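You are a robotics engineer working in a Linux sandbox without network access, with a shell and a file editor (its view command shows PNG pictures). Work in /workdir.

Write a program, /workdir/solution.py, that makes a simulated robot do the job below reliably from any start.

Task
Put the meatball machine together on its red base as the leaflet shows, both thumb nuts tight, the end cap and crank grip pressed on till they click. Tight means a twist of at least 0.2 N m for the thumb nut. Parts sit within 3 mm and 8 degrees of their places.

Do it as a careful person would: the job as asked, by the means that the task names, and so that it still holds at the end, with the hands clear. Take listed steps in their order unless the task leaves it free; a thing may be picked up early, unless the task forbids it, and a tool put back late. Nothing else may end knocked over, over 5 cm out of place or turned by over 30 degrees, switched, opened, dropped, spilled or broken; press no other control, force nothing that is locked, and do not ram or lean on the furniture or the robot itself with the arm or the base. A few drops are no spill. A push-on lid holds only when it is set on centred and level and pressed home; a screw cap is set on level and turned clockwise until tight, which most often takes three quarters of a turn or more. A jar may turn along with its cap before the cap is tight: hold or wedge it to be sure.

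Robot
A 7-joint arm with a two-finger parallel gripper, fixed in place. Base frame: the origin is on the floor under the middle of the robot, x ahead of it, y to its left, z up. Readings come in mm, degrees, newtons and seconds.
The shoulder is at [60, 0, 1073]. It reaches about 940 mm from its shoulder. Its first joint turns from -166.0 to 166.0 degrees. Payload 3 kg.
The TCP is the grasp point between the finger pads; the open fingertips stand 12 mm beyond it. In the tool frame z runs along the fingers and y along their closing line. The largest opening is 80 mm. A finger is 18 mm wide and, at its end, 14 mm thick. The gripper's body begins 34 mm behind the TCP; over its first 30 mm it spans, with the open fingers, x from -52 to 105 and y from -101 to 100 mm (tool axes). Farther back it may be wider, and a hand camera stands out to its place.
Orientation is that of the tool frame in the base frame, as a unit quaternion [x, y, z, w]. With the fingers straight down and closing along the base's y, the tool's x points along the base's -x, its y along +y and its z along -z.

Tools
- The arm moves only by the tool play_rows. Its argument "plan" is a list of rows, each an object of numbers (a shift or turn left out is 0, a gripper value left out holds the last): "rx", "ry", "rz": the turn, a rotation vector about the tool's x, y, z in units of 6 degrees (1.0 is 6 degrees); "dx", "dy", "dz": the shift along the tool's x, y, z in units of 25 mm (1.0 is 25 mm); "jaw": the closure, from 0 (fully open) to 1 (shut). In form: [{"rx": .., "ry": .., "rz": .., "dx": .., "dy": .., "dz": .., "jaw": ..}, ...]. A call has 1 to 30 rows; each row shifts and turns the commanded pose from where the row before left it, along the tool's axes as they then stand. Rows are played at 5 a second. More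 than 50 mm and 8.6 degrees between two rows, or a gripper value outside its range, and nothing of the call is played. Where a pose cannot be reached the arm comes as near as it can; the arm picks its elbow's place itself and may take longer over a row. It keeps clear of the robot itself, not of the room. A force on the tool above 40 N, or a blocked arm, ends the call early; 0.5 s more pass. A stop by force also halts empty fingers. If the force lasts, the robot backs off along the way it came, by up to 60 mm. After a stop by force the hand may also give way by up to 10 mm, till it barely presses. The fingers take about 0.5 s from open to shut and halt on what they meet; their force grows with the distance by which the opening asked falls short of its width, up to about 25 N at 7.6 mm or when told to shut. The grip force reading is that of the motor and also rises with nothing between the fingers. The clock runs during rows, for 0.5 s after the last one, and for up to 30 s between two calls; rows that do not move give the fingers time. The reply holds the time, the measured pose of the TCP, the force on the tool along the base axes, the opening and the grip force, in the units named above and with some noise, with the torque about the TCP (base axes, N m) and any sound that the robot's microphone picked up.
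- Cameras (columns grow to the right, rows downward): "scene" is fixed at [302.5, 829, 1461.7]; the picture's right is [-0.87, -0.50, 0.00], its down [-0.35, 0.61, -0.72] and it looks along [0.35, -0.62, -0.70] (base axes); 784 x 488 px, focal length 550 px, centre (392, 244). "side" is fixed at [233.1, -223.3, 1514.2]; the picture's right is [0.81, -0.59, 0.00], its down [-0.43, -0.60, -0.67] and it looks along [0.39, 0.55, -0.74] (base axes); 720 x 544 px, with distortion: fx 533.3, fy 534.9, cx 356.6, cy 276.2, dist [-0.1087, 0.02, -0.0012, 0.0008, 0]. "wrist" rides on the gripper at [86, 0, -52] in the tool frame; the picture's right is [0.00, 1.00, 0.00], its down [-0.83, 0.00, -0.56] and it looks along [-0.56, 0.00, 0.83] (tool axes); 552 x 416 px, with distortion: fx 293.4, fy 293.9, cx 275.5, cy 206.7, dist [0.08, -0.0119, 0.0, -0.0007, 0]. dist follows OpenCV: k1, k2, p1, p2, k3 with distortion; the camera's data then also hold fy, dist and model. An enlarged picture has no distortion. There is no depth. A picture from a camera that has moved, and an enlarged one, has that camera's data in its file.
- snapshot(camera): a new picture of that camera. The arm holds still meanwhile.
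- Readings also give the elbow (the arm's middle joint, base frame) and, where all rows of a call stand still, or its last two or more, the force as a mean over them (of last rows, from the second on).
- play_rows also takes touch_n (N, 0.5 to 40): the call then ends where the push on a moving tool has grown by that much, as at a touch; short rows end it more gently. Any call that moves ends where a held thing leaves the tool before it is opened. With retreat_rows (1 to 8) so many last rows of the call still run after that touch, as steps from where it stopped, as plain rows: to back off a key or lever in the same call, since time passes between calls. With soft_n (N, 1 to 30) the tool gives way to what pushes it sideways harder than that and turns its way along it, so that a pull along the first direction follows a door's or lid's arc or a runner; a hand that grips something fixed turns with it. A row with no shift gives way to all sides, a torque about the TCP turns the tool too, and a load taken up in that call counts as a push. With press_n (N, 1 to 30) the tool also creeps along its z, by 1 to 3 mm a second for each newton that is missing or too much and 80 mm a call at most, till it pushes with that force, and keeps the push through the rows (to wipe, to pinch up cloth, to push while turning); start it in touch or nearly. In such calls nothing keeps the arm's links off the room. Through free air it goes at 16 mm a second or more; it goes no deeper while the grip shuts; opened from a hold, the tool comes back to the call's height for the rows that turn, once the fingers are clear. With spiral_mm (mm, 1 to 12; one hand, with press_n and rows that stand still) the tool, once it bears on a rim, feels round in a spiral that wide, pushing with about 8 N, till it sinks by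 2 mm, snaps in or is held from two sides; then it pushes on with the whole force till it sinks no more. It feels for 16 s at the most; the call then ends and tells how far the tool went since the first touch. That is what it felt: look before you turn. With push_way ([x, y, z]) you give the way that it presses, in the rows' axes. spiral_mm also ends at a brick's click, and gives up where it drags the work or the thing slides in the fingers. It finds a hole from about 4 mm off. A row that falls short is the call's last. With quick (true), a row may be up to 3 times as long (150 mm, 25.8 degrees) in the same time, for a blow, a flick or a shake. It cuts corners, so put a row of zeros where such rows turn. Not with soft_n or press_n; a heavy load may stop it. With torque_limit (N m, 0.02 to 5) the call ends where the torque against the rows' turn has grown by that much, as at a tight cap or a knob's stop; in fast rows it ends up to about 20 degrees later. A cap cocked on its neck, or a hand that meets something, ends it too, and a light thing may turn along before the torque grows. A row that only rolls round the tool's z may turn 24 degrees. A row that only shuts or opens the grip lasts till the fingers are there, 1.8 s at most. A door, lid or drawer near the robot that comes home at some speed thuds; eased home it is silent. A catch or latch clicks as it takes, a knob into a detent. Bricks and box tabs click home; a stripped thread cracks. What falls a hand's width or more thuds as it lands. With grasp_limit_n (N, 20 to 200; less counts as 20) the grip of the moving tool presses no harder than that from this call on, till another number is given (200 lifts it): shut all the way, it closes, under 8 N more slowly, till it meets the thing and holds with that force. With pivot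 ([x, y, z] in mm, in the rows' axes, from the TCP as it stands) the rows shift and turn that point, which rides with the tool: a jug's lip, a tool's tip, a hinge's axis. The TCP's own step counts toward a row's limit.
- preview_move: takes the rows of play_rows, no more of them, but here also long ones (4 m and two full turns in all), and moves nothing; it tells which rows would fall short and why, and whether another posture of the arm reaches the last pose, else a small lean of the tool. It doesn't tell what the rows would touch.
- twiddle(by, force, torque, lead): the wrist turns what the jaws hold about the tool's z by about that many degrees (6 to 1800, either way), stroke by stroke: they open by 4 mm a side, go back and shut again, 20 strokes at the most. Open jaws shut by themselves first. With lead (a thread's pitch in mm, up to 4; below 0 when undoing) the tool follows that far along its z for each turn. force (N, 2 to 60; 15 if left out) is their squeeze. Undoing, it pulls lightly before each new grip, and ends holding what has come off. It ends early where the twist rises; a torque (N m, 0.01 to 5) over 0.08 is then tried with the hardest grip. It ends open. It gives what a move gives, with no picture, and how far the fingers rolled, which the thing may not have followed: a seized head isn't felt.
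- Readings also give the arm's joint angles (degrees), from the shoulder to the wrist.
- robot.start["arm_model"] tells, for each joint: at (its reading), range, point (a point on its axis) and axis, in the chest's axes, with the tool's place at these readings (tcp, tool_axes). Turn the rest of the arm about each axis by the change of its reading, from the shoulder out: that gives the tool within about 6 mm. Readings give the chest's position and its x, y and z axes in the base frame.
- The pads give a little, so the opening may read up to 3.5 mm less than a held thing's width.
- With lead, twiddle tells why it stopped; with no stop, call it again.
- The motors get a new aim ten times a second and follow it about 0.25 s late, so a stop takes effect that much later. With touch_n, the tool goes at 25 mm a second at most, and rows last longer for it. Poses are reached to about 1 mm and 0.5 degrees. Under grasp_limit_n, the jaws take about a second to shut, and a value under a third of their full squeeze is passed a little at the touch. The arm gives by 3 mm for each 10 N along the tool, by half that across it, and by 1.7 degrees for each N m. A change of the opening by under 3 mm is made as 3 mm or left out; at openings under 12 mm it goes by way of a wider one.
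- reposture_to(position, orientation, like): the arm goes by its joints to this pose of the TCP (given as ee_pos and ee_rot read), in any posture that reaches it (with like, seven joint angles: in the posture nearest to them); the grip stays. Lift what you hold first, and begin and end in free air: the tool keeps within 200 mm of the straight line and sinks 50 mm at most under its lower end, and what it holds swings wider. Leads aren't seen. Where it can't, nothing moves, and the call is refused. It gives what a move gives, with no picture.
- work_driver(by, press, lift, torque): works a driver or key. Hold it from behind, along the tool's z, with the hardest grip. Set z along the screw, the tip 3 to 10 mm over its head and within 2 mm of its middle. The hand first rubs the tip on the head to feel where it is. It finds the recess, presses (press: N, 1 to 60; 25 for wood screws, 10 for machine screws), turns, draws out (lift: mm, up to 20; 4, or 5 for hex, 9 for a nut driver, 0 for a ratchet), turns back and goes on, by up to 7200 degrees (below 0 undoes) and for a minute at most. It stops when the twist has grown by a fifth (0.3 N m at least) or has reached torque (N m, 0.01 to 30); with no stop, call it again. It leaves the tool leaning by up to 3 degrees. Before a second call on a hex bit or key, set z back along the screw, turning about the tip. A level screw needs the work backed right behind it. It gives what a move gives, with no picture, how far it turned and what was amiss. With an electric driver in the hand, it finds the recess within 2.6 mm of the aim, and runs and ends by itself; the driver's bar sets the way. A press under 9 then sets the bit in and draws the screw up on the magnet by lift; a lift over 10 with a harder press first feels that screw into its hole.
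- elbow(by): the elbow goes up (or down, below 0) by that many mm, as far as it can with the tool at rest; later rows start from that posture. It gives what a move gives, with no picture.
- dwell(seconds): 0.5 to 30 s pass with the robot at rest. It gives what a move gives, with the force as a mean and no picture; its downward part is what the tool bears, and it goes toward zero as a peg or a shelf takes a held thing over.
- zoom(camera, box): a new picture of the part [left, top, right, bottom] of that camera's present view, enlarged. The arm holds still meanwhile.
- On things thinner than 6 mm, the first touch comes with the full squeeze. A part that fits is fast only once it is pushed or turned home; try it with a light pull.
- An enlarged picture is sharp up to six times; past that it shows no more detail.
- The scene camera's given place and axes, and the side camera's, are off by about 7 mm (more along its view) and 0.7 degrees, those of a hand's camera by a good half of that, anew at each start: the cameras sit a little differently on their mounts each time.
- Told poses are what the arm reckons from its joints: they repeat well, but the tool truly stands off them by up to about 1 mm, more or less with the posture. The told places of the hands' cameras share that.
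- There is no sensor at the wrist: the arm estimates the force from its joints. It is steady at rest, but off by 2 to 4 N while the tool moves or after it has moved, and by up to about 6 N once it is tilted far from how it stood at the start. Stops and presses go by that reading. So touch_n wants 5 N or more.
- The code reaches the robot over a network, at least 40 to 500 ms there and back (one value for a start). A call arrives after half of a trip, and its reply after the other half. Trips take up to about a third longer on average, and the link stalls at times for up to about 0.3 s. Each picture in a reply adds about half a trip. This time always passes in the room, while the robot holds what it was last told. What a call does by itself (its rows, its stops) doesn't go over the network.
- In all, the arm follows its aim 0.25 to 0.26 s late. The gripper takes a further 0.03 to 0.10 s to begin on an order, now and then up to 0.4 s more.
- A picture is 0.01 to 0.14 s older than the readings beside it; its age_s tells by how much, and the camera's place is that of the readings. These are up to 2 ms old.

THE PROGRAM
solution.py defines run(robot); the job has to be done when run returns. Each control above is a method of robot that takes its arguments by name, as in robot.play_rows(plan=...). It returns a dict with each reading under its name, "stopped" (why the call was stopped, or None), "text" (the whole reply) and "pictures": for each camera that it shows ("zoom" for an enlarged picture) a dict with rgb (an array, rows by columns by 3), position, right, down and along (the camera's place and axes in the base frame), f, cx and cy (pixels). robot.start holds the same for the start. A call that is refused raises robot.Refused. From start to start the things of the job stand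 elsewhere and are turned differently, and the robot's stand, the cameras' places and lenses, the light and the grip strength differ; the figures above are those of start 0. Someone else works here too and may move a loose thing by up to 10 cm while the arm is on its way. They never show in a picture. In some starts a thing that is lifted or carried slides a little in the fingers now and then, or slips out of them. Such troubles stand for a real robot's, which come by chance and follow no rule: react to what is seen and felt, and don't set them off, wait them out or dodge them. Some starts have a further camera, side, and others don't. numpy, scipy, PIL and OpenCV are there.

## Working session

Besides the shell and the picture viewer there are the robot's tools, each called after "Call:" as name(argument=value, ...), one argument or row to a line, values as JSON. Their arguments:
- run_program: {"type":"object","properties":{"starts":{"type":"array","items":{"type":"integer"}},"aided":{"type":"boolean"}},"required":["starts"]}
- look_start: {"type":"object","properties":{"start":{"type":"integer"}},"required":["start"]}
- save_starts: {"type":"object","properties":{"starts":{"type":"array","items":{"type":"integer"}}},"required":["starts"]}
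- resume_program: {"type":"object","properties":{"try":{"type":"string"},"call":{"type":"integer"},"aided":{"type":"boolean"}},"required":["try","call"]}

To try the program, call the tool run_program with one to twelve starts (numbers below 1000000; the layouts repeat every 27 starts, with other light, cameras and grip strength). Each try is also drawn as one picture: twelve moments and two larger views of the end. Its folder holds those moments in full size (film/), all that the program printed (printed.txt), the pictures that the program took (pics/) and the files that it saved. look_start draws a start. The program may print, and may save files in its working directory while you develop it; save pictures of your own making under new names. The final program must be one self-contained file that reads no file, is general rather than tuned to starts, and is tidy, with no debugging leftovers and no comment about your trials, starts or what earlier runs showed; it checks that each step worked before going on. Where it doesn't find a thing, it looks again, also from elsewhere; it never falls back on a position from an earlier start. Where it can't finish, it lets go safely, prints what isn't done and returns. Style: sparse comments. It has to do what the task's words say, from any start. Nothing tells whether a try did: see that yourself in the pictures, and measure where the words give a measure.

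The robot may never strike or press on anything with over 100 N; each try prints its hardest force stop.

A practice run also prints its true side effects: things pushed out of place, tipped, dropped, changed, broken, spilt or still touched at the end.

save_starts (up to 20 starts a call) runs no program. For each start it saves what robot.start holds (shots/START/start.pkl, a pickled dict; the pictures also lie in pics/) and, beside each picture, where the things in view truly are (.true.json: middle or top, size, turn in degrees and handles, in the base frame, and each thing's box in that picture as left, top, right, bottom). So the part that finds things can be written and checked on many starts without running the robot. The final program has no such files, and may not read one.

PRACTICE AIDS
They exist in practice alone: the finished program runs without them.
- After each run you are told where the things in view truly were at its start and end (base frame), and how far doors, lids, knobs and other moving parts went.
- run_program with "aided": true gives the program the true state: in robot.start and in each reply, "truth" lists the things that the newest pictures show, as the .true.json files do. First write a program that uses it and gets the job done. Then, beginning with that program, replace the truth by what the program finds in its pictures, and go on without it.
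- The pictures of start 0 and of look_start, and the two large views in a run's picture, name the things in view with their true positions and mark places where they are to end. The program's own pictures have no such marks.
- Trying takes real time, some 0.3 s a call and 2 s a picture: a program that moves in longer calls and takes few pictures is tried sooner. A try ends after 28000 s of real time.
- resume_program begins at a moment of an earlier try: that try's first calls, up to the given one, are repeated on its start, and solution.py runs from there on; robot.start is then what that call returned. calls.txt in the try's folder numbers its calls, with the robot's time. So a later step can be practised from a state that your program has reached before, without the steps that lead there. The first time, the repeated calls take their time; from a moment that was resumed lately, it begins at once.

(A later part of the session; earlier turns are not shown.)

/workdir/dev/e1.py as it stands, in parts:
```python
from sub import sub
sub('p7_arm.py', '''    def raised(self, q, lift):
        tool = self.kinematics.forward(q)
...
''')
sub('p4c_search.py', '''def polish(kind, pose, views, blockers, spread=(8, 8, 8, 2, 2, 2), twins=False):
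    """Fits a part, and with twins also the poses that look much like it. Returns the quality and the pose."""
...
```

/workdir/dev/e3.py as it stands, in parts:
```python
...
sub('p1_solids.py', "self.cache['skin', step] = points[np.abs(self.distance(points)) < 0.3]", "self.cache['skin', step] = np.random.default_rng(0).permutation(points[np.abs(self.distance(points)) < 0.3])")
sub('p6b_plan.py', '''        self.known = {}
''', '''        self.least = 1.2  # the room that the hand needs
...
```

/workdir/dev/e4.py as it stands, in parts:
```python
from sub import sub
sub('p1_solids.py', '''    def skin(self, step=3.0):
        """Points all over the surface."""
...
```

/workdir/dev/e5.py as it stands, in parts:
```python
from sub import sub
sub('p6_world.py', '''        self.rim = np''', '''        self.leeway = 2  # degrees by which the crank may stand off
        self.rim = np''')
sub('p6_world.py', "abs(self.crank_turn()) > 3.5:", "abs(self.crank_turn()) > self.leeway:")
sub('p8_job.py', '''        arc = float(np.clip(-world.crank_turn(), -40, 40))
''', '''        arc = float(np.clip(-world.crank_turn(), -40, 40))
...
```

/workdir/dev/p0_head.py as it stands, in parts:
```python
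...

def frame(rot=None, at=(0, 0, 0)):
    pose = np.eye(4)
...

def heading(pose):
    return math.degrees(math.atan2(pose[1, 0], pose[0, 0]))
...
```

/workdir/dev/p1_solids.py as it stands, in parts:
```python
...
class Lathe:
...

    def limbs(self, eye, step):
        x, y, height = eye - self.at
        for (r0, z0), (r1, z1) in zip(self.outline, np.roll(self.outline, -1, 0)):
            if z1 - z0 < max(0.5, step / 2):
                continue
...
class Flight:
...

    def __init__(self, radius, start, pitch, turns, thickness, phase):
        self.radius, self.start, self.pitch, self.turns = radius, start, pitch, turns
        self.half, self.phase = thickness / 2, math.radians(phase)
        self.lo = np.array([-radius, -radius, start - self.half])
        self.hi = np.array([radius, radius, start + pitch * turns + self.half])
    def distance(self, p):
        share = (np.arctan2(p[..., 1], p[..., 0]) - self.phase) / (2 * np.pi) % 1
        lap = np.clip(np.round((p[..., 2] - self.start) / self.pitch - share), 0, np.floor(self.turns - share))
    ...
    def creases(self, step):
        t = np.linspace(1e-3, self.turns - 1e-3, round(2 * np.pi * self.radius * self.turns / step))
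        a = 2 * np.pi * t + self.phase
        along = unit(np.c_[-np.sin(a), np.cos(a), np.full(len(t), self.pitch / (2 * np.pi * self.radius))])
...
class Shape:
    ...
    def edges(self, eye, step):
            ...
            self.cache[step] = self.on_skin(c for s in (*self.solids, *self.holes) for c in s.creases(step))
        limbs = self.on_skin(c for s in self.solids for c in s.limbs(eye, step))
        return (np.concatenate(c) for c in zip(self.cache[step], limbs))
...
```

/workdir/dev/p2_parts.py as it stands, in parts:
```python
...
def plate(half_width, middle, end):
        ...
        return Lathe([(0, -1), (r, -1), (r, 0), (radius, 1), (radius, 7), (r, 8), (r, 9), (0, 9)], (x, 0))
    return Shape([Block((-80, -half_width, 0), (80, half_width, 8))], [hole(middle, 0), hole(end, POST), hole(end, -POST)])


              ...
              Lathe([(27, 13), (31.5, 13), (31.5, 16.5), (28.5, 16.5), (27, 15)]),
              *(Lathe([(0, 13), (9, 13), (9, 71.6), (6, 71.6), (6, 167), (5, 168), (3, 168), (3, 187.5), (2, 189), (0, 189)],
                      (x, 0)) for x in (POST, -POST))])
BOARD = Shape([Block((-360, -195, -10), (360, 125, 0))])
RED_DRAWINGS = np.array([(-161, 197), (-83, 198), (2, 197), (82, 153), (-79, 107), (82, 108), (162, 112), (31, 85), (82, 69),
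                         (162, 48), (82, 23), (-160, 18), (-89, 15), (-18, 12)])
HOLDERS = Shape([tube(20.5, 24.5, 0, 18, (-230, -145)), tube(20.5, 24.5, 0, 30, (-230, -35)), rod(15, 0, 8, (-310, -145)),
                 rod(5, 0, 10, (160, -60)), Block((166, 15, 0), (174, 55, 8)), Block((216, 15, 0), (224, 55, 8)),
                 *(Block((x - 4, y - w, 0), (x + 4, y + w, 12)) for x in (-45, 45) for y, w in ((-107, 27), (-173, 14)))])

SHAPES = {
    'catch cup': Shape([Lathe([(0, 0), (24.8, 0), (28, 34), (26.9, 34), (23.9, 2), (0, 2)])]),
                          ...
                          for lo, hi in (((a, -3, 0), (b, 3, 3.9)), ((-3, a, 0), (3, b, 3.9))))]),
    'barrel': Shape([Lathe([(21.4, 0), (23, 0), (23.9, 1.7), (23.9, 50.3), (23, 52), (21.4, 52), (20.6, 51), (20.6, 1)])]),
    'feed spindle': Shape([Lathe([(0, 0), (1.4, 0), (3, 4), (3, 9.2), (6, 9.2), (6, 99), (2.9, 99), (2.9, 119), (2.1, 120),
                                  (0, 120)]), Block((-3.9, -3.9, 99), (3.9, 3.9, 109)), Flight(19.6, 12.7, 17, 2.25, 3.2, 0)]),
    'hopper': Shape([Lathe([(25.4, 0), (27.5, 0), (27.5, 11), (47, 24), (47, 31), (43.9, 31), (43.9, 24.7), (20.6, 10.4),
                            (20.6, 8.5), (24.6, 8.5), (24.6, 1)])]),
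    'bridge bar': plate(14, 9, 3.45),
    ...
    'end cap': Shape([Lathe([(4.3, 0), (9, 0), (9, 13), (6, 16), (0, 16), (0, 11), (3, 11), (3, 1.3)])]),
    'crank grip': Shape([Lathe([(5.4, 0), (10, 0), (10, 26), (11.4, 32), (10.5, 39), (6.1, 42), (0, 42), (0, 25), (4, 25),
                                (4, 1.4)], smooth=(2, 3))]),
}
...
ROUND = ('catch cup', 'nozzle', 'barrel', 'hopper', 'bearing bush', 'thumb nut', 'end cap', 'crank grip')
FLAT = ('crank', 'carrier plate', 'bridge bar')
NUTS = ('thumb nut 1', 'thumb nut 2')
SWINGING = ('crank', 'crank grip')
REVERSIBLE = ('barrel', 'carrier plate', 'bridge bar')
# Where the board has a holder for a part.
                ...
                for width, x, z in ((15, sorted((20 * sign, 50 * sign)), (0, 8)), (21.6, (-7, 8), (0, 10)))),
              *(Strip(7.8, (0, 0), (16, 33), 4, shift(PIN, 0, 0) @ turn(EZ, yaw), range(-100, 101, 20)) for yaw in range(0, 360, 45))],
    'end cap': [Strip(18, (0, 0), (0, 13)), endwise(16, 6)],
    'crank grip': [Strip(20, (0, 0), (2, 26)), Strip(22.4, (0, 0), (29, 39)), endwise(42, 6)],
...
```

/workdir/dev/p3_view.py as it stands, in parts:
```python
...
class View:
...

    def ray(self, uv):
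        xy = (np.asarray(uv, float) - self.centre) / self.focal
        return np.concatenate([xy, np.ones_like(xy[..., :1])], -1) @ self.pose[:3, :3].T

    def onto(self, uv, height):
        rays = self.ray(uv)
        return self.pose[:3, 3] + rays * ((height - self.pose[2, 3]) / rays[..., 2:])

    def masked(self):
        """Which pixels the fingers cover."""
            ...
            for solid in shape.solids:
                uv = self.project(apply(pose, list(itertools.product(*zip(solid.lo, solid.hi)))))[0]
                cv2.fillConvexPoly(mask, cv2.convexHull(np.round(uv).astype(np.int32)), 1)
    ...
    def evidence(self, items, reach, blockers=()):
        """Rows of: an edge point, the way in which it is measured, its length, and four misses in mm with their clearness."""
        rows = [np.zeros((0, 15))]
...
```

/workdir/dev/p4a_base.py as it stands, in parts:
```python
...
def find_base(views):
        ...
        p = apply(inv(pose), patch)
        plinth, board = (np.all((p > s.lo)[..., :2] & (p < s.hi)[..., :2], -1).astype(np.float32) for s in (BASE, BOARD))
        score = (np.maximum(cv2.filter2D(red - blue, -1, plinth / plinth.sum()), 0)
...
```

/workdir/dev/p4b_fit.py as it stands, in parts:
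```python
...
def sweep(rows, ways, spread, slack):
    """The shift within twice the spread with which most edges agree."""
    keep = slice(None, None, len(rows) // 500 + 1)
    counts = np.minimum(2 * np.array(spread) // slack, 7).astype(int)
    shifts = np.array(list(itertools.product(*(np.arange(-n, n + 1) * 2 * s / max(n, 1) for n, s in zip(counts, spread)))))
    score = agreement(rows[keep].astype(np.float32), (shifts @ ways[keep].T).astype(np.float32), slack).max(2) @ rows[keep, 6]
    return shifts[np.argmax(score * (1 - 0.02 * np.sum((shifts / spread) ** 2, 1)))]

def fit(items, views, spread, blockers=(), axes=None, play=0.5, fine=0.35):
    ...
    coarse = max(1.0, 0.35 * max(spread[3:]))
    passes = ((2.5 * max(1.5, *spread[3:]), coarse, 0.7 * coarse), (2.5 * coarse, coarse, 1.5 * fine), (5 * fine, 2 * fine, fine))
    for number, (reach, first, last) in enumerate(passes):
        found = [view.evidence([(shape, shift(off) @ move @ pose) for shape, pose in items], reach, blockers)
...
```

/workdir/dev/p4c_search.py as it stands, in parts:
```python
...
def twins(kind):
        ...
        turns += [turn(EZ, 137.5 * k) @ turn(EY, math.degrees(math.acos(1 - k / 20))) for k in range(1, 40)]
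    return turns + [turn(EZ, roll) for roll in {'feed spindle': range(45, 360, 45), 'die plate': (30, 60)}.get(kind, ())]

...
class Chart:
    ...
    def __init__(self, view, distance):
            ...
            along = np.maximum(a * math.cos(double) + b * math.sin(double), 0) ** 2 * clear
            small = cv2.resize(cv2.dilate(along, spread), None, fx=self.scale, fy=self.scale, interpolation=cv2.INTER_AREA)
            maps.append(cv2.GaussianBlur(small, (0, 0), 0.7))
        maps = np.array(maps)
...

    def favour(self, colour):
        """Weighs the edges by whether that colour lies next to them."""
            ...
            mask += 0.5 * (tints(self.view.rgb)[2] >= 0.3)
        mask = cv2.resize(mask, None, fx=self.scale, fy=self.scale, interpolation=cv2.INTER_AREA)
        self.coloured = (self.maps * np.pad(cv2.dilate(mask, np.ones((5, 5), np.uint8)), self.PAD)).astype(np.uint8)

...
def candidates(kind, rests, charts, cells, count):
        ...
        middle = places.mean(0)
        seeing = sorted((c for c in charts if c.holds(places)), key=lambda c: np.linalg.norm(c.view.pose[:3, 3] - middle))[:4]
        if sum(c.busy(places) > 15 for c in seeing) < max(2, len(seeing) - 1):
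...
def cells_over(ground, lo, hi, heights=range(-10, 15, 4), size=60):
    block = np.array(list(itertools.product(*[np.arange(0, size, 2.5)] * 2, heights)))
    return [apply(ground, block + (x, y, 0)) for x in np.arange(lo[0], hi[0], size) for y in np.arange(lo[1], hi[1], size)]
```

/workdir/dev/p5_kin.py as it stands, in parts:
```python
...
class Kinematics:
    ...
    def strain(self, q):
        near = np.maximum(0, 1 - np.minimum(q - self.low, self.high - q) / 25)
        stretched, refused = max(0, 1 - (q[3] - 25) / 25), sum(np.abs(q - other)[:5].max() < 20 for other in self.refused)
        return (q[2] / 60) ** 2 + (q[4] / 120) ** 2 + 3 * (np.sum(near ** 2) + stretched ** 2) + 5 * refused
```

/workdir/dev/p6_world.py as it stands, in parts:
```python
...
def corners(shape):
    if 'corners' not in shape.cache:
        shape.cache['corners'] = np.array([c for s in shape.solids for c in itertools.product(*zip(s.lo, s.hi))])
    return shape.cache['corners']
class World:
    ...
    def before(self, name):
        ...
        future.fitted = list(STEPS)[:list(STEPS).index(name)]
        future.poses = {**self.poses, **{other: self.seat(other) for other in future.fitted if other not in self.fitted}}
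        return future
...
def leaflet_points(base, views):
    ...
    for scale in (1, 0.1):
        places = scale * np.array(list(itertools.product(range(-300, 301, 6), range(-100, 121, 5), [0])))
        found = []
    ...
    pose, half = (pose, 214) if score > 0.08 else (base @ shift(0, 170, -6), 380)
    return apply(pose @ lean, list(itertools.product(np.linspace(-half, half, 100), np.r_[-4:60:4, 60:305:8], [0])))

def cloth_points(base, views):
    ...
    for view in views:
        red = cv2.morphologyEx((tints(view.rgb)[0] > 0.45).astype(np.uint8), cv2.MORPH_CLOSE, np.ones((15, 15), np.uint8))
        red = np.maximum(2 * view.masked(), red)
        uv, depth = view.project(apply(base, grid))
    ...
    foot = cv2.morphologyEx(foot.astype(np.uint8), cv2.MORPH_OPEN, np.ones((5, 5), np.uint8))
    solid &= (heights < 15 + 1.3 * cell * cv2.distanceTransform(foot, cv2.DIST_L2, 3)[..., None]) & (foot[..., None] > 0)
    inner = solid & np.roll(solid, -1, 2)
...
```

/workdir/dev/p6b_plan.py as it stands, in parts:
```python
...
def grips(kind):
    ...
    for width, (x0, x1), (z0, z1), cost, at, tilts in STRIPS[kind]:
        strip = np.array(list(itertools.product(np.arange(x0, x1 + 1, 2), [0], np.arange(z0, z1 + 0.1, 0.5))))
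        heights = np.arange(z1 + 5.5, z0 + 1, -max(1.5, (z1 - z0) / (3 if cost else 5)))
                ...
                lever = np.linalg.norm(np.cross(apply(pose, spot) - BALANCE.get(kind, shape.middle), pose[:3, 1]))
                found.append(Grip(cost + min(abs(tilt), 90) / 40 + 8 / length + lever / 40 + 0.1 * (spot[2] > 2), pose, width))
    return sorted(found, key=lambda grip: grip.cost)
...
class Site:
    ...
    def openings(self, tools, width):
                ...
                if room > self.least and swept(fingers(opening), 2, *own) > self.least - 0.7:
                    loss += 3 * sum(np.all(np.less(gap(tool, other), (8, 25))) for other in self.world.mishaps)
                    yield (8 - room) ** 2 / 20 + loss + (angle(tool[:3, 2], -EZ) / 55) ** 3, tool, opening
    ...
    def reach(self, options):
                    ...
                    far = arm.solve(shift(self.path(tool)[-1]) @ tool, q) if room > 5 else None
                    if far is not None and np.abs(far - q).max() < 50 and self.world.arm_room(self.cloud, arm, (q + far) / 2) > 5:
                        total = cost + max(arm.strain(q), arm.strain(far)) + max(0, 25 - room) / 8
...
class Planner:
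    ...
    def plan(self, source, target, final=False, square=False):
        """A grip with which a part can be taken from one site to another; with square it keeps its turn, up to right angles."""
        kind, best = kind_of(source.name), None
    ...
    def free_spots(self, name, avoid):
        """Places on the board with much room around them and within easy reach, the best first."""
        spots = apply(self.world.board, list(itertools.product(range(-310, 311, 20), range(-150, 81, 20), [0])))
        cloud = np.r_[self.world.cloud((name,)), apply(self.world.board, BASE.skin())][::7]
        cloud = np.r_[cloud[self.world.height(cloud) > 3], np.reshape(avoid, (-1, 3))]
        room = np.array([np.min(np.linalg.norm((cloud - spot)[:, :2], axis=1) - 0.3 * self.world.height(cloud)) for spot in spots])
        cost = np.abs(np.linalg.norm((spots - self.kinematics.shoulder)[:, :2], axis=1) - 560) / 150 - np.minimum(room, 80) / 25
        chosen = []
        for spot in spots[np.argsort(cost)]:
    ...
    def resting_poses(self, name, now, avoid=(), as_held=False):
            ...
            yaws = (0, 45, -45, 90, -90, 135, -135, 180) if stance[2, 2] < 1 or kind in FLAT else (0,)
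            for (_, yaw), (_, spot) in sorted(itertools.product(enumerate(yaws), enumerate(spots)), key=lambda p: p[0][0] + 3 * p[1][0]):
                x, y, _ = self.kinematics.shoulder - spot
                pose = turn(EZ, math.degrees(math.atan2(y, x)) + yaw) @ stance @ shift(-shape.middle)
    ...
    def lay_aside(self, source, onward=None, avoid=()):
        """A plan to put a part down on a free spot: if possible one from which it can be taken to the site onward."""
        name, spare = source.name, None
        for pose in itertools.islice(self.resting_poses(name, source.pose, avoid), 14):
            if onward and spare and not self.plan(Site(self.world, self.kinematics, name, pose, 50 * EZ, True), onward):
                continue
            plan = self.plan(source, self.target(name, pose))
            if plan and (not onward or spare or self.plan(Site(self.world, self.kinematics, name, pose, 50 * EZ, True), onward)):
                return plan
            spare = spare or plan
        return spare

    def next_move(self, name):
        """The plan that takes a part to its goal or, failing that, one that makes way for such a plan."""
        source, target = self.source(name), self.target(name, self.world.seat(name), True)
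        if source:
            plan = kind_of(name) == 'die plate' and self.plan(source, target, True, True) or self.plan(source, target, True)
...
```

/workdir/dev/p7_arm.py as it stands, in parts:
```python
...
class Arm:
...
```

```bash
cd /workdir/dev; cp ../solution.py /tmp/before_tidy.py; cat > /tmp/ed2.py <<'EOF'
import sys; sys.path.insert(0,'/workdir/dev')
from sub import sub
f='p2_parts.py'
sub(f,'''    return Shape([Block((-80, -half_width, 0), (80, half_width, 8))], [hole(middle, 0), hole(end, POST), hole(end, -POST)])''',
'''    return Shape([Block((-80, -half_width, 0), (80, half_width, 8))],
                 [hole(middle, 0), hole(end, POST), hole(end, -POST)])''')
sub(f,'''(3, 168), (3, 187.5), (2, 189), (0, 189)],
                      (x, 0)) for x in (POST, -POST))])''','''(3, 168), (3, 187.5), (2, 189),
                       (0, 189)], (x, 0)) for x in (POST, -POST))])''')
sub(f,'''(162, 112), (31, 85), (82, 69),
                         (162, 48),''','''(162, 112), (31, 85),
                         (82, 69), (162, 48),''')
sub(f,'''HOLDERS = Shape([tube(20.5, 24.5, 0, 18, (-230, -145)), tube(20.5, 24.5, 0, 30, (-230, -35)), rod(15, 0, 8, (-310, -145)),
                 rod(5, 0, 10, (160, -60)), Block((166, 15, 0), (174, 55, 8)), Block((216, 15, 0), (224, 55, 8)),
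                 *(Block((x - 4, y - w, 0), (x + 4, y + w, 12)) for x in (-45, 45) for y, w in ((-107, 27), (-173, 14)))])''',
'''HOLDERS = Shape([tube(20.5, 24.5, 0, 18, (-230, -145)), tube(20.5, 24.5, 0, 30, (-230, -35)),
                 rod(15, 0, 8, (-310, -145)), rod(5, 0, 10, (160, -60)),
                 Block((166, 15, 0), (174, 55, 8)), Block((216, 15, 0), (224, 55, 8)),
                 *(Block((x - 4, y - w, 0), (x + 4, y + w, 12))
                   for x in (-45, 45) for y, w in ((-107, 27), (-173, 14)))])''')
sub(f,'''(21.4, 52), (20.6, 51), (20.6, 1)])]),''','''(21.4, 52), (20.6, 51),
                            (20.6, 1)])]),''')
sub(f,'''(2.9, 119), (2.1, 120),
                                  (0, 120)]), Block((-3.9, -3.9, 99), (3.9, 3.9, 109)), Flight(19.6, 12.7, 17, 2.25, 3.2, 0)]),''',
'''(2.9, 119),
                                  (2.1, 120), (0, 120)]),
                           Block((-3.9, -3.9, 99), (3.9, 3.9, 109)), Flight(19.6, 12.7, 17, 2.25, 3.2)]),''')
sub(f,'''(43.9, 24.7), (20.6, 10.4),
                            (20.6, 8.5),''','''(43.9, 24.7),
                            (20.6, 10.4), (20.6, 8.5),''')
sub(f,'''(0, 25), (4, 25),
                                (4, 1.4)]''','''(0, 25),
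                                (4, 25), (4, 1.4)]''')
sub(f,'''range(-100, 101, 20)) for yaw in range(0, 360, 45))],''','''range(-100, 101, 20))
                for yaw in range(0, 360, 45))],''')
f='p1_solids.py'
sub(f,'''turns, thickness, phase):
        self.radius, self.start, self.pitch, self.turns = radius, start, pitch, turns
        self.half, self.phase = thickness / 2, math.radians(phase)
''','''turns, thickness):
        self.radius, self.start, self.pitch, self.turns, self.half = radius, start, pitch, turns, thickness / 2
''')
sub(f,'(np.arctan2(p[..., 1], p[..., 0]) - self.phase) / (2 * np.pi)','np.arctan2(p[..., 1], p[..., 0]) / (2 * np.pi)')
sub(f,'a = 2 * np.pi * t + self.phase','a = 2 * np.pi * t')
sub(f,'''    def limbs(self, eye, step):
        return ()

''','',0)
sub(f,'for s in self.solids for c in s.limbs(eye, step))','for s in self.solids if isinstance(s, Lathe) for c in s.limbs(eye, step))')
f='p3_view.py'
sub(f,'''        """Rows of: an edge point, the way in which it is measured, its length, and four misses in mm with their clearness."""''',
'''        """Rows of: an edge point, the way in which it is measured, its length, four misses and their clearness."""''')
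sub(f,'''    def ray(self, uv):
        xy = (np.asarray(uv, float) - self.centre) / self.focal
        return np.concatenate([xy, np.ones_like(xy[..., :1])], -1) @ self.pose[:3, :3].T

    def onto(self, uv, height):
        rays = self.ray(uv)
        return self.pose[:3, 3] + rays * ((height - self.pose[2, 3]) / rays[..., 2:])

''','')
sub('p4a_base.py','''        plinth, board = (np.all((p > s.lo)[..., :2] & (p < s.hi)[..., :2], -1).astype(np.float32) for s in (BASE, BOARD))''',
'''        plinth, board = (np.all(((p > s.lo) & (p < s.hi))[..., :2], -1).astype(np.float32) for s in (BASE, BOARD))''')
f='p4b_fit.py'
sub(f,'''    keep = slice(None, None, len(rows) // 500 + 1)
''','''    rows, ways = (a[::len(rows) // 500 + 1].astype(np.float32) for a in (rows, ways))
''')
sub(f,'''    shifts = np.array(list(itertools.product(*(np.arange(-n, n + 1) * 2 * s / max(n, 1) for n, s in zip(counts, spread)))))
    score = agreement(rows[keep].astype(np.float32), (shifts @ ways[keep].T).astype(np.float32), slack).max(2) @ rows[keep, 6]
''','''    shifts = lattice(*(np.arange(-n, n + 1) * 2 * s / max(n, 1) for n, s in zip(counts, spread)))
    score = agreement(rows, shifts.astype(np.float32) @ ways.T, slack).max(2) @ rows[:, 6]
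''')
sub(f,'''(2.5 * coarse, coarse, 1.5 * fine), (5 * fine, 2 * fine, fine))''','''(2.5 * coarse, coarse, 1.5 * fine),
              (5 * fine, 2 * fine, fine))''')
sub('p0_head.py','''def frame(rot=None''','''def lattice(*ranges):
    return np.array(list(itertools.product(*ranges)), float)


def frame(rot=None''')
f='p4c_search.py'
sub(f,'''    return turns + [turn(EZ, roll) for roll in {'feed spindle': range(45, 360, 45), 'die plate': (30, 60)}.get(kind, ())]''',
'''    rolls = {'feed spindle': range(45, 360, 45), 'die plate': (30, 60)}.get(kind, ())
    return turns + [turn(EZ, roll) for roll in rolls]''')
sub(f,'''            small = cv2.resize(cv2.dilate(along, spread), None, fx=self.scale, fy=self.scale, interpolation=cv2.INTER_AREA)
            maps.append(cv2.GaussianBlur(small, (0, 0), 0.7))''','''            maps.append(cv2.GaussianBlur(self.shrunk(cv2.dilate(along, spread)), (0, 0), 0.7))''')
sub(f,'''    def favour(self, colour):''','''    def shrunk(self, image):
        return cv2.resize(image, None, fx=self.scale, fy=self.scale, interpolation=cv2.INTER_AREA)

    def favour(self, colour):''')
sub(f,'''        mask = cv2.resize(mask, None, fx=self.scale, fy=self.scale, interpolation=cv2.INTER_AREA)
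        self.coloured = (self.maps * np.pad(cv2.dilate(mask, np.ones((5, 5), np.uint8)), self.PAD)).astype(np.uint8)''',
'''        mask = cv2.dilate(self.shrunk(mask), np.ones((5, 5), np.uint8))
        self.coloured = (self.maps * np.pad(mask, self.PAD)).astype(np.uint8)''')
sub(f,'''        seeing = sorted((c for c in charts if c.holds(places)), key=lambda c: np.linalg.norm(c.view.pose[:3, 3] - middle))[:4]''',
'''        seeing = [c for c in charts if c.holds(places)]
        seeing = sorted(seeing, key=lambda c: np.linalg.norm(c.view.pose[:3, 3] - middle))[:4]''')
sub(f,'''    block = np.array(list(itertools.product(*[np.arange(0, size, 2.5)] * 2, heights)))
    return [apply(ground, block + (x, y, 0)) for x in np.arange(lo[0], hi[0], size) for y in np.arange(lo[1], hi[1], size)]''',
'''    block = lattice(*[np.arange(0, size, 2.5)] * 2, heights)
    return [apply(ground, block + at) for at in lattice(*(np.arange(a, b, size) for a, b in zip(lo, hi)), [0])]''')
f='p5_kin.py'
sub(f,'''            for _ in range(2):
                step = drift + jac.T @ np.linalg.solve(jac @ jac.T + (0.002 + size * 0.004) * np.eye(6), miss - jac @ drift)''',
'''            damping = (0.002 + size * 0.004) * np.eye(6)
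            for _ in range(2):
                step = drift + jac.T @ np.linalg.solve(jac @ jac.T + damping, miss - jac @ drift)''')
sub(f,'''        stretched, refused = max(0, 1 - (q[3] - 25) / 25), sum(''','''        stretched = max(0, 1 - (q[3] - 25) / 25)
        refused = sum(''')
f='p6_world.py'
sub(f,'''        future.poses = {**self.poses, **{other: self.seat(other) for other in future.fitted if other not in self.fitted}}''',
'''        future.poses = self.poses | {other: self.seat(other) for other in future.fitted if other not in self.fitted}''')
sub(f,'''        red = cv2.morphologyEx((tints(view.rgb)[0] > 0.45).astype(np.uint8), cv2.MORPH_CLOSE, np.ones((15, 15), np.uint8))
        red = np.maximum(2 * view.masked(), red)''','''        red = (tints(view.rgb)[0] > 0.45).astype(np.uint8)
        red = np.maximum(2 * view.masked(), cv2.morphologyEx(red, cv2.MORPH_CLOSE, np.ones((15, 15), np.uint8)))''')
sub(f,'''    solid &= (heights < 15 + 1.3 * cell * cv2.distanceTransform(foot, cv2.DIST_L2, 3)[..., None]) & (foot[..., None] > 0)''',
'''    inward = cell * cv2.distanceTransform(foot, cv2.DIST_L2, 3)[..., None]
    solid &= (heights < 15 + 1.3 * inward) & (inward > 0)''')
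sub(f,'''np.array(list(itertools.product(range(-300, 301, 6), range(-100, 121, 5), [0])))''','lattice(range(-300, 301, 6), range(-100, 121, 5), [0])')
sub(f,'''list(itertools.product(np.linspace(-half, half, 100), np.r_[-4:60:4, 60:305:8], [0])))''','lattice(np.linspace(-half, half, 100), np.r_[-4:60:4, 60:305:8], [0]))')
sub(f,'''np.array([c for s in shape.solids for c in itertools.product(*zip(s.lo, s.hi))])''','np.concatenate([lattice(*zip(s.lo, s.hi)) for s in shape.solids])')
sub('p3_view.py','list(itertools.product(*zip(solid.lo, solid.hi)))','lattice(*zip(solid.lo, solid.hi))')
f='p6b_plan.py'
sub(f,'np.array(list(itertools.product(np.arange(x0, x1 + 1, 2), [0], np.arange(z0, z1 + 0.1, 0.5))))','lattice(np.arange(x0, x1 + 1, 2), [0], np.arange(z0, z1 + 0.1, 0.5))')
sub(f,'''                found.append(Grip(cost + min(abs(tilt), 90) / 40 + 8 / length + lever / 40 + 0.1 * (spot[2] > 2), pose, width))''',
'''                flaws = min(abs(tilt), 90) / 40 + 8 / length + lever / 40 + 0.1 * (spot[2] > 2)
                found.append(Grip(cost + flaws, pose, width))''')
sub(f,'''                    if far is not None and np.abs(far - q).max() < 50 and self.world.arm_room(self.cloud, arm, (q + far) / 2) > 5:''',
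'''                    if (far is not None and np.abs(far - q).max() < 50
                            and self.world.arm_room(self.cloud, arm, (q + far) / 2) > 5):''')
sub(f,'''"""A grip with which a part can be taken from one site to another; with square it keeps its turn, up to right angles."""''',
'''"""A grip that takes a part from one site to another; with square it keeps its turn, up to right angles."""''')
sub(f,'''list(itertools.product(range(-310, 311, 20), range(-150, 81, 20), [0])))''','lattice(range(-310, 311, 20), range(-150, 81, 20), [0]))')
sub(f,'''        room = np.array([np.min(np.linalg.norm((cloud - spot)[:, :2], axis=1) - 0.3 * self.world.height(cloud)) for spot in spots])
        cost = np.abs(np.linalg.norm((spots - self.kinematics.shoulder)[:, :2], axis=1) - 560) / 150 - np.minimum(room, 80) / 25
''','''        looming = 0.3 * self.world.height(cloud)
        room = np.array([np.min(np.linalg.norm((cloud - spot)[:, :2], axis=1) - looming) for spot in spots])
        reach = np.linalg.norm((spots - self.kinematics.shoulder)[:, :2], axis=1)
        cost = np.abs(reach - 560) / 150 - np.minimum(room, 80) / 25
''')
sub(f,'''            for (_, yaw), (_, spot) in sorted(itertools.product(enumerate(yaws), enumerate(spots)), key=lambda p: p[0][0] + 3 * p[1][0]):
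''','''            ranked = sorted(itertools.product(enumerate(yaws), enumerate(spots)), key=lambda p: p[0][0] + 3 * p[1][0])
            for (_, yaw), (_, spot) in ranked:
''')
sub(f,'''        name, spare = source.name, None
        for pose in itertools.islice(self.resting_poses(name, source.pose, avoid), 14):
            if onward and spare and not self.plan(Site(self.world, self.kinematics, name, pose, 50 * EZ, True), onward):
                continue
            plan = self.plan(source, self.target(name, pose))
            if plan and (not onward or spare or self.plan(Site(self.world, self.kinematics, name, pose, 50 * EZ, True), onward)):
                return plan
''','''        name, spare = source.name, None

        def leads_on(pose):
            return not onward or self.plan(Site(self.world, self.kinematics, name, pose, 50 * EZ, True), onward)

        for pose in itertools.islice(self.resting_poses(name, source.pose, avoid), 14):
            if spare and not leads_on(pose):
                continue
            plan = self.plan(source, self.target(name, pose))
            if plan and (spare or leads_on(pose)):
                return plan
''')
sub(f,'''            plan = kind_of(name) == 'die plate' and self.plan(source, target, True, True) or self.plan(source, target, True)
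            plan = plan or self.can_take(source) and self.lay_aside(source, target)
''','''            plan = (kind_of(name) == 'die plate' and self.plan(source, target, final=True, square=True)
                    or self.plan(source, target, final=True)
                    or self.can_take(source) and self.lay_aside(source, target))
''')
sub(f,'''"""How the machine can be drawn to a place along the board: by the top of a post, if possible the leading one."""''',
'''"""How to draw the machine to a place along the board: by the top of a post, if possible the leading one."""''')
f='p7_arm.py'
sub(f,'''        cap = min(self.world.hand_room(cloud, tool, self.width, cap), 2 * self.world.arm_room(cloud, self.kinematics, q))''',
'''        cap = self.world.hand_room(cloud, tool, self.width, cap)
        cap = min(cap, 2 * self.world.arm_room(cloud, self.kinematics, q))''')
sub(f,'''        total = total + fade * cv2.warpAffine(s['rgb'][..., :3], warp, size, flags=cv2.INTER_CUBIC, borderMode=cv2.BORDER_REPLICATE)
        weight = weight + fade
    rgb = cv2.inpaint((total / weight + 0.5).astype(np.uint8), (weight[..., 0] < 0.01).astype(np.uint8), 1, cv2.INPAINT_NS)
''','''        rgb = cv2.warpAffine(s['rgb'][..., :3], warp, size, flags=cv2.INTER_CUBIC, borderMode=cv2.BORDER_REPLICATE)
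        total, weight = total + fade * rgb, weight + fade
    bare = (weight[..., 0] < 0.01).astype(np.uint8)
    rgb = cv2.inpaint((total / weight + 0.5).astype(np.uint8), bare, 1, cv2.INPAINT_NS)
''')
f='p8_job.py'
sub(f,'''list(itertools.product(*zip(shape.lo - margin, shape.hi + margin))))''','lattice(*zip(shape.lo - margin, shape.hi + margin)))')
sub(f,'np.array(list(itertools.product(range(-460, 461, 20), range(-280, 241, 20), [0])))','lattice(range(-460, 461, 20), range(-280, 241, 20), [0])')
sub(f,'np.array(list(itertools.product((-260, 0, 260), (-150, 80), [0])) + [(-500, -50, 0), (500, -50, 0)])','np.r_[lattice((-260, 0, 260), (-150, 80), [0]), lattice((-500, 500), [-50], [0])]')
sub(f,'list(itertools.product((-100, 100), (-200, 65), (0, 20))) + [(x, 0, 195) for x in (-70, 70)]','np.r_[lattice((-100, 100), (-200, 65), (0, 20)), lattice((-70, 70), [0], [195])]')
sub(f,'list(itertools.product((x - 160, x + 160), (y - 160, y + 160), [0])))','lattice((x - 160, x + 160), (y - 160, y + 160), [0]))')
sub(f,'''            views += [View(arm.call('snapshot', camera=camera)['pictures'][camera], Mount()) for camera in ('wrist', 'scene')]''',
'''            for camera in ('wrist', 'scene'):
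                views.append(View(arm.call('snapshot', camera=camera)['pictures'][camera], Mount()))''')
sub(f,'''            return [(BASE, base)] + [(SHAPES[kind], base @ shift(HOMES[kind])) for kind in ('carrier plate', 'bridge bar')]''',
'''            return [(BASE, base)] + [(SHAPES[kind], base @ shift(HOMES[kind])) for kind in PLATES]''')
sub('p2_parts.py','''FLAT = ('crank', 'carrier plate', 'bridge bar')
''','''PLATES = ('carrier plate', 'bridge bar')
FLAT = ('crank', *PLATES)
''')
sub('p2_parts.py','''REVERSIBLE = ('barrel', 'carrier plate', 'bridge bar')''',"REVERSIBLE = ('barrel', *PLATES)")
sub(f,'in REVERSIBLE[1:] else','in PLATES else')
sub(f,'''        riders = [name for name in SWINGING[1:] if name in world.poses and gap(world.poses[name], world.seat(name))[0] < 10]''',
'''        grip = 'crank grip'
        riders = [grip] if grip in world.poses and gap(world.poses[grip], world.seat(grip))[0] < 10 else []''')
sub(f,'''            self.world.move_machine(self.world.base @ shift(*off[:2, 3], 0) @ turn(EZ, wrap(heading(off), 180)) @ inv(self.world.base))''',
'''            off = shift(*off[:2, 3], 0) @ turn(EZ, wrap(heading(off), 180))
            self.world.move_machine(self.world.base @ off @ inv(self.world.base))''')
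sub(f,'''            if in_view(kind, pose, views, others) and polish(kind, pose, views, others, (1.5, 1.5, 3, 0.7, 0.7, 0.7))[0] < 0.25:''',
'''            if in_view(kind, pose, views, others) and polish(kind, pose, views, others, SEATED)[0] < 0.25:''')
sub(f,'''views, others, (1.5, 1.5, 3, 0.7, 0.7, 0.7)) for z in {0''','''views, others, SEATED) for z in {0''')
sub(f,'''counts as seen
''','''counts as seen
SEATED = (1.5, 1.5, 3, 0.7, 0.7, 0.7)  # the spread of a part's pose in its seat
''')
sub(f,'''            cells += [cell for z in {17, *ledges} for cell in cells_over(world.base, (-90, -60), (90, 60), (z - 8, z - 4, z))]''',
'''            for z in {17, *ledges}:
                cells += cells_over(world.base, (-90, -60), (90, 60), (z - 8, z - 4, z))''')
sub(f,'''        for point in sorted(apply(self.world.board, self.ROUNDS), key=lambda p: np.linalg.norm(p - self.arm.pose[:3, 3])):''',
'''        rounds = apply(self.world.board, self.ROUNDS)
        for point in sorted(rounds, key=lambda p: np.linalg.norm(p - self.arm.pose[:3, 3])):''')
sub(f,'''            if not self.scout.resting(name, views, spread) or np.any(np.greater(gap(world.poses[name] @ hold, plan.pick.tool), (5, 10))):''',
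'''            if not (self.scout.resting(name, views, spread) and alike(world.poses[name] @ hold, plan.pick.tool, 5, 10)):''')
sub(f,'''        if np.any(np.greater(gap(tool, shift(-60 * EZ) @ arm.pose), (15, 12))):''','''        if not alike(tool, shift(-60 * EZ) @ arm.pose, 15, 12):''')
sub('p6b_plan.py','sum(np.all(np.less(gap(tool, other), (8, 25))) for other','sum(alike(tool, other, 8, 25) for other')
sub('p0_head.py','''def heading(pose):''','''def alike(a, b, distance, degrees):
    return np.all(np.less(gap(a, b), (distance, degrees)))


def heading(pose):''')
sub(f,'''        self.scout.resting(name, [arm.picture(box_points(shape_of(name), self.world.poses[name], 25))], (5, 5, 8, 4, 4, 1))''',
'''        view = arm.picture(box_points(shape_of(name), self.world.poses[name], 25))
        self.scout.resting(name, [view], (5, 5, 8, 4, 4, 1))''')
sub(f,'''"""Lays the held part down: if the fingers are in the way from a little height, and at worst just as it is held."""''',
'''"""Lays the held part down: from a little height if the fingers are in the way, at worst just as it is held."""''')
sub(f,'''            tried = [fit([(SQUARE, pose)], views, (0.3, 0.3, 5, 1, 1, 0.5), others, play=0.1, fine=0.15) @ pose for pose in starts]''',
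'''            tried = [fit([(SQUARE, pose)], views, (0.3, 0.3, 5, 1, 1, 0.5), others, play=0.1, fine=0.15) @ pose
                     for pose in starts]''')
EOF
python3 /tmp/ed2.py && ./mk.sh && python3 unused.py; awk 'length>120 {print FILENAME":"FNR": "$0}' p[0-9]*.py; python3 --version; grep -n -A4 "^class Flight" -B6 p1_solids.py; grep -n "^class Shape" -B5 p1_solids.py; cat t_det.py
```

```text
2379 ../solution.py
0 lines over 120
Python 3.13.15
73-        for axis in range(3):
74-            for picks in ((0, 0), (0, 1), (1, 0), (1, 1)):
75-                a = np.where(np.insert(picks, axis, 0), self.hi, self.lo)
76-                yield segment_points(a, np.where(np.insert(picks, axis, 1), self.hi, self.lo), step)
77-
78-
79:class Flight:
80-    """The right-handed blade of an auger."""
81-
82-    def __init__(self, radius, start, pitch, turns, thickness):
83-        self.radius, self.start, self.pitch, self.turns, self.half = radius, start, pitch, turns, thickness / 2
100-            yield rim, along
101-            for end in rim[[0, -1]]:
102-                yield segment_points(end * (0, 0, 1), end, step)
103-
104-
105:class Shape:
from lib import *
NAMES=['catch cup','nozzle','die plate','barrel','feed spindle','hopper','bearing bush','thumb nut 1','thumb nut 2','crank','end cap','crank grip']
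for s in map(int,sys.argv[1:]):
    t0=time.time()
    V,P=calibrated(s); V=V[:6]; b=P[0]; TT=pickle.load(open(f'/tmp/true{s}.pkl','rb'))
    w=World(b); w.poses={'carrier plate':P[1],'bridge bar':P[2]}
    seek(w,NAMES,V,cells_over(b,(-450,-270),(450,210))+cells_over(b,(-235,-40),(-230,-35),size=10))
    o=''
    for n in NAMES:
        if n not in w.poses: o+=f' [{n} MISSING]'; continue
        T=w.poses[n]; sh=shape_of(n)
        e,a=min((np.linalg.norm(apply(T,sh.middle)-apply(U,sh.middle)),angle(T[:3,2],U[:3,2])) for k,U in TT if k==kind_of(n))
        o+=' %.2f'%quality(kind_of(n),T,V,w.things([n]))
        if e>1.5 or a>4: o+=f'[{n} {e:.1f} {a:.0f}]'
    print(s,o,'%.0fs'%(time.time()-t0),flush=True)
    pickle.dump(w.poses,open(f'/tmp/found{s}.pkl','wb'))
```

```bash
cd /workdir/dev; mkdir -p /tmp/foundbak; cp /tmp/found*.pkl /tmp/foundbak/; (timeout 570 python3 t_det.py 3 7 > /tmp/o1.txt 2>&1 & timeout 570 python3 t_plan.py 5 11 > /tmp/o2.txt 2>&1; wait); cat /tmp/o1.txt /tmp/o2.txt; cp /tmp/foundbak/* /tmp/
```

```text
3  0.50 0.57 0.61 0.57 0.59 0.64 0.58 0.62 0.61 0.52[crank 1.6 1] 0.74 0.59 73s
7  0.47 0.58 0.59 0.58 0.50 0.62 0.60 0.59 0.59 0.53[crank 1.8 1] 0.63 0.58 67s
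5:{}(8s) cup 0.9/t0 plat 2.3/t0 nozz 1.7/t0 plat 4.6/t0 barr 0.6/t0 spin 8.2/t80 hopp 4.4/t40 bar 2.4/t30 bush 1.6/t0 1 1.4/t0 2 1.4/t0 cran 3.7/t10 cap 2.3/t0 grip 4.0/t40
11:{'crank': inf}(13s) EARLY ASIDE-cran 8.7/t0w7.8 cup 0.7/t0 plat 2.5/t0 nozz 1.5/t0 plat 4.2/t0 barr 0.9/t10 ASIDE-spin 4.1/t100 spin 6.9/t50 hopp 4.4/t40 bar 2.5/t30 bush 2.5/t30 1 4.2/t0 2 1.4/t0 cran 2.2/t0 cap 1.5/t0 grip 3.9/t50
```

```bash
cd /workdir/dev; ./mk.sh d_log.py
```

```text
2513 ../solution.py
```

Call:
run_program(
  starts=[28,56],
  aided=true,
)

```text
start 28: the program ran to its end; ended at 1296 s after 728 calls; force stops 0; side effects: none; picture: runs/025_start28/film.png
truly, at the start (base frame, mm): catch cup middle [82.0, 577.0, 763.0], turned 40.0 degrees; carrier plate middle [253.0, 550.0, 766.0], turned -45.0 degrees; nozzle middle [78.0, 832.0, 766.0], turned -154.0 degrees; die plate middle [13.0, 651.0, 756.0], turned 121.0 degrees; barrel middle [191.0, 700.0, 776.0], turned -45.0 degrees; feed spindle middle [325.0, 859.0, 757.0], turned 5.0 degrees; hopper middle [244.0, 781.0, 765.0], turned -45.0 degrees; bridge bar middle [206.0, 503.0, 766.0], turned -45.0 degrees; bearing bush middle [566.0, 483.0, 762.0], turned -176.0 degrees; crank middle [308.0, 433.0, 767.0], turned -129.0 degrees; thumb nut middle [492.0, 387.0, 757.0], turned -10.0 degrees; thumb nut middle [405.0, 397.0, 757.0], turned -33.0 degrees; end cap middle [438.0, 311.0, 758.0], turned -45.0 degrees; crank grip middle [371.0, 261.0, 751.0], turned 95.0 degrees
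truly, at the end (base frame, mm): catch cup middle [352.0, 570.0, 783.0], turned -161.0 degrees; carrier plate middle [352.0, 570.0, 826.0], turned -29.0 degrees; nozzle middle [353.0, 570.0, 830.0], turned -63.0 degrees; die plate middle [353.0, 571.0, 844.0], turned -117.0 degrees; barrel middle [353.0, 571.0, 865.0], turned -37.0 degrees; feed spindle middle [353.0, 571.0, 904.0], turned -27.0 degrees; hopper middle [354.0, 571.0, 898.0], turned -112.0 degrees; bridge bar middle [352.0, 570.0, 922.0], turned -29.0 degrees; bearing bush middle [353.0, 571.0, 931.0], turned 66.0 degrees; crank middle [382.0, 555.0, 959.0], turned -29.0 degrees; thumb nut middle [409.0, 538.0, 933.0], turned -49.0 degrees; thumb nut middle [294.0, 602.0, 933.0], turned -152.0 degrees; end cap middle [354.0, 570.0, 963.0], turned 42.0 degrees; crank grip middle [411.0, 539.0, 971.0], turned 44.0 degrees; machine base middle [352.0, 570.0, 844.0], turned -29.0 degrees; blue work board middle [305.0, 601.0, 760.0], turned -45.0 degrees
feed spindle: the feed spindle isn't seen in the fingers
hopper: the hopper slipped out of the fingers
The machine is put together.
fitted 14 robot 1296 s, real 4107 s

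start 56: the program ran to its end; ended at 1157 s after 747 calls; force stops 0; side effects: none; picture: runs/025_start56/film.png
truly, at the start (base frame, mm): catch cup middle [173.0, 459.0, 767.0], turned -148.0 degrees; carrier plate middle [324.0, 409.0, 766.0], turned -45.0 degrees; nozzle middle [39.0, 541.0, 756.0], turned 49.0 degrees; die plate middle [83.0, 630.0, 763.0], turned 38.0 degrees; barrel middle [185.0, 687.0, 776.0], turned -111.0 degrees; feed spindle middle [112.0, 600.0, 768.0], turned 68.0 degrees; hopper middle [308.0, 636.0, 765.0], turned -132.0 degrees; bridge bar middle [277.0, 362.0, 766.0], turned -45.0 degrees; bearing bush middle [455.0, 286.0, 762.0], turned -12.0 degrees; crank middle [585.0, 447.0, 767.0], turned -63.0 degrees; thumb nut middle [383.0, 299.0, 757.0], turned -41.0 degrees; thumb nut middle [539.0, 322.0, 757.0], turned -3.0 degrees; end cap middle [509.0, 170.0, 758.0], turned -45.0 degrees; crank grip middle [491.0, 352.0, 761.0], turned 31.0 degrees; machine base middle [400.0, 484.0, 844.0], turned -45.0 degrees; blue work board middle [375.0, 460.0, 760.0], turned -45.0 degrees
truly, at the end (base frame, mm): catch cup middle [398.0, 485.0, 783.0], turned -162.0 degrees; carrier plate middle [398.0, 485.0, 826.0], turned -44.0 degrees; nozzle middle [398.0, 485.0, 830.0], turned 51.0 degrees; die plate middle [399.0, 485.0, 844.0], turned -138.0 degrees; barrel middle [399.0, 485.0, 865.0], turned -79.0 degrees; feed spindle middle [398.0, 485.0, 904.0], turned -47.0 degrees; hopper middle [398.0, 484.0, 898.0], turned 33.0 degrees; bridge bar middle [399.0, 485.0, 922.0], turned -44.0 degrees; bearing bush middle [398.0, 486.0, 931.0], turned -42.0 degrees; crank middle [420.0, 462.0, 959.0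], turned -46.0 degrees; thumb nut middle [351.0, 530.0, 933.0], turned -113.0 degrees; thumb nut middle [446.0, 438.0, 933.0], turned 41.0 degrees; end cap middle [398.0, 485.0, 963.0], turned 28.0 degrees; crank grip middle [443.0, 438.0, 971.0], turned -22.0 degrees; machine base middle [399.0, 484.0, 844.0], turned -44.0 degrees; blue work board middle [375.0, 459.0, 760.0], turned -45.0 degrees
die plate: the feed spindle slipped out of the fingers
bridge bar: the bridge bar slipped out of the fingers
The machine is put together.
fitted 14 robot 1157 s, real 3807 s
```

```bash
cd /workdir; dev/lg.sh 025_start28
```

```text
53 SET UP [329.7 626.1 750.7] -44.97050263469661 missing []
53 TAKE catch cup final cost 0.9 w 55.5 open 70 tau 0 (-139.9 -203.6 -2.9 | -0.2 -17.3 yaw -116)
74 L0.5
78 TAKE carrier plate final cost 2.3 w 8.5 open 16 tau 0 (-0.2 -106.6 12.3 | -0.1 0.1 yaw -180)
97 L-0.2
100 TAKE nozzle final cost 3.6 w 56.0 open 70 tau 10 (-323.2 -30.8 1.0 | -0.1 0.1 yaw 45)
120 L0.4
123 TAKE die plate final cost 4.3 w 16.0 open 30 tau 0 (-241.7 -202.5 -3.1 | -0.2 -19.2 yaw -105)
144 L0.2
147 TAKE barrel final cost 0.7 w 47.8 open 62 tau 0 (-150.5 -45.0 0.7 | -0.1 0.1 yaw 8)
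168 L0.8
171 DRAG [ 42.6 -42.1 0.2] [0. 0. 3.]
181 DRAGGED [56.1 -2. -0. ]
181 LOOK NEAR [-0. 0. -0.] missing []
231 looked [] missing []
231 TAKE hopper aside cost 1.8 w 4.0 open 18 tau 0 (-197.3 133.0 -0.2 | 0.3 -0.0 yaw 29)
249 TAKE feed spindle aside cost 13.6 w 51.0 open 65 tau 111 (-124.1 196.2 9.9 | -41.6 48.3 yaw 35)
261 TROUBLE in advance the feed spindle isn't seen in the fingers
264 REFUSED reposture_to was refused: it found no way there; nothing moved
264 REFUSED reposture_to was refused: it found no way there; nothing moved
264 REFUSED reposture_to was refused: it found no way there; nothing moved
275 TAKE feed spindle final cost 5.5 w 12.0 open 26 tau 60 (316.4 -28.1 18.1 | -78.5 -11.5 yaw 101)
298 L-0.0
301 TAKE hopper final cost 4.2 w 4.0 open 18 tau 40 (-201.4 -30.8 -0.4 | -0.0 0.1 yaw -69)
311 play_rows DROP stopped in row 8: the held thing left the tool; the commanded pose is now the measured one (-224.1 -69.8 73.8 | 35.6 -15.4 yaw -24)
311 TROUBLE in advance the hopper slipped out of the fingers
314 LOOK NEAR [-201.6 -30.6 36.3] missing ['hopper']
334 looked [('hopper', '(-213.2 -36.1 1.0 | -0.0 0.1 yaw 29) err [0.9 0.4 1.5] tilt 0')] missing []
334 TAKE hopper final cost 4.3 w 4.0 open 18 tau 40 (-213.2 -36.1 1.0 | -0.0 0.1 yaw 29)
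353 L-0.8
356 TAKE bridge bar final cost 3.5 w 28.0 open 42 tau 20 (-95.4 -127.5 11.2 | 0.3 0.3 yaw -16)
378 L-0.9
381 TAKE bearing bush final cost 1.5 w 24.0 open 38 tau 0 (230.0 29.5 -0.7 | -1.7 -0.3 yaw 28)
405 L1.0
408 TAKE thumb nut 1 final cost 1.3 w 24.6 open 39 tau 0 (210.1 -89.7 -1.0 | 2.2 -1.1 yaw 29)
427 L-2.0
492 TAKE thumb nut 2 final cost 1.3 w 24.6 open 39 tau 0 (128.7 -124.3 -0.3 | 2.4 -0.4 yaw 29)
513 L-1.6
619 SQUARED (-0.2 -0.2 94.1 | 0.1 0.5 yaw 0)
619 TAKE crank final cost 3.7 w 21.6 open 36 tau 0 (33.8 -109.6 -1.4 | -2.3 1.0 yaw -100)
640 L-0.8
643 TAKE end cap final cost 2.0 w 18.0 open 32 tau 0 (200.7 -185.0 -0.2 | -0.0 0.1 yaw 29)
664 L-2.0
675 heard 'snap'}
678 TAKE crank grip final cost 5.6 w 20.0 open 34 tau 50 (180.4 -249.8 -0.1 | -55.9 -34.1 yaw -154)
698 L-0.4
718 heard 'snap'}
```

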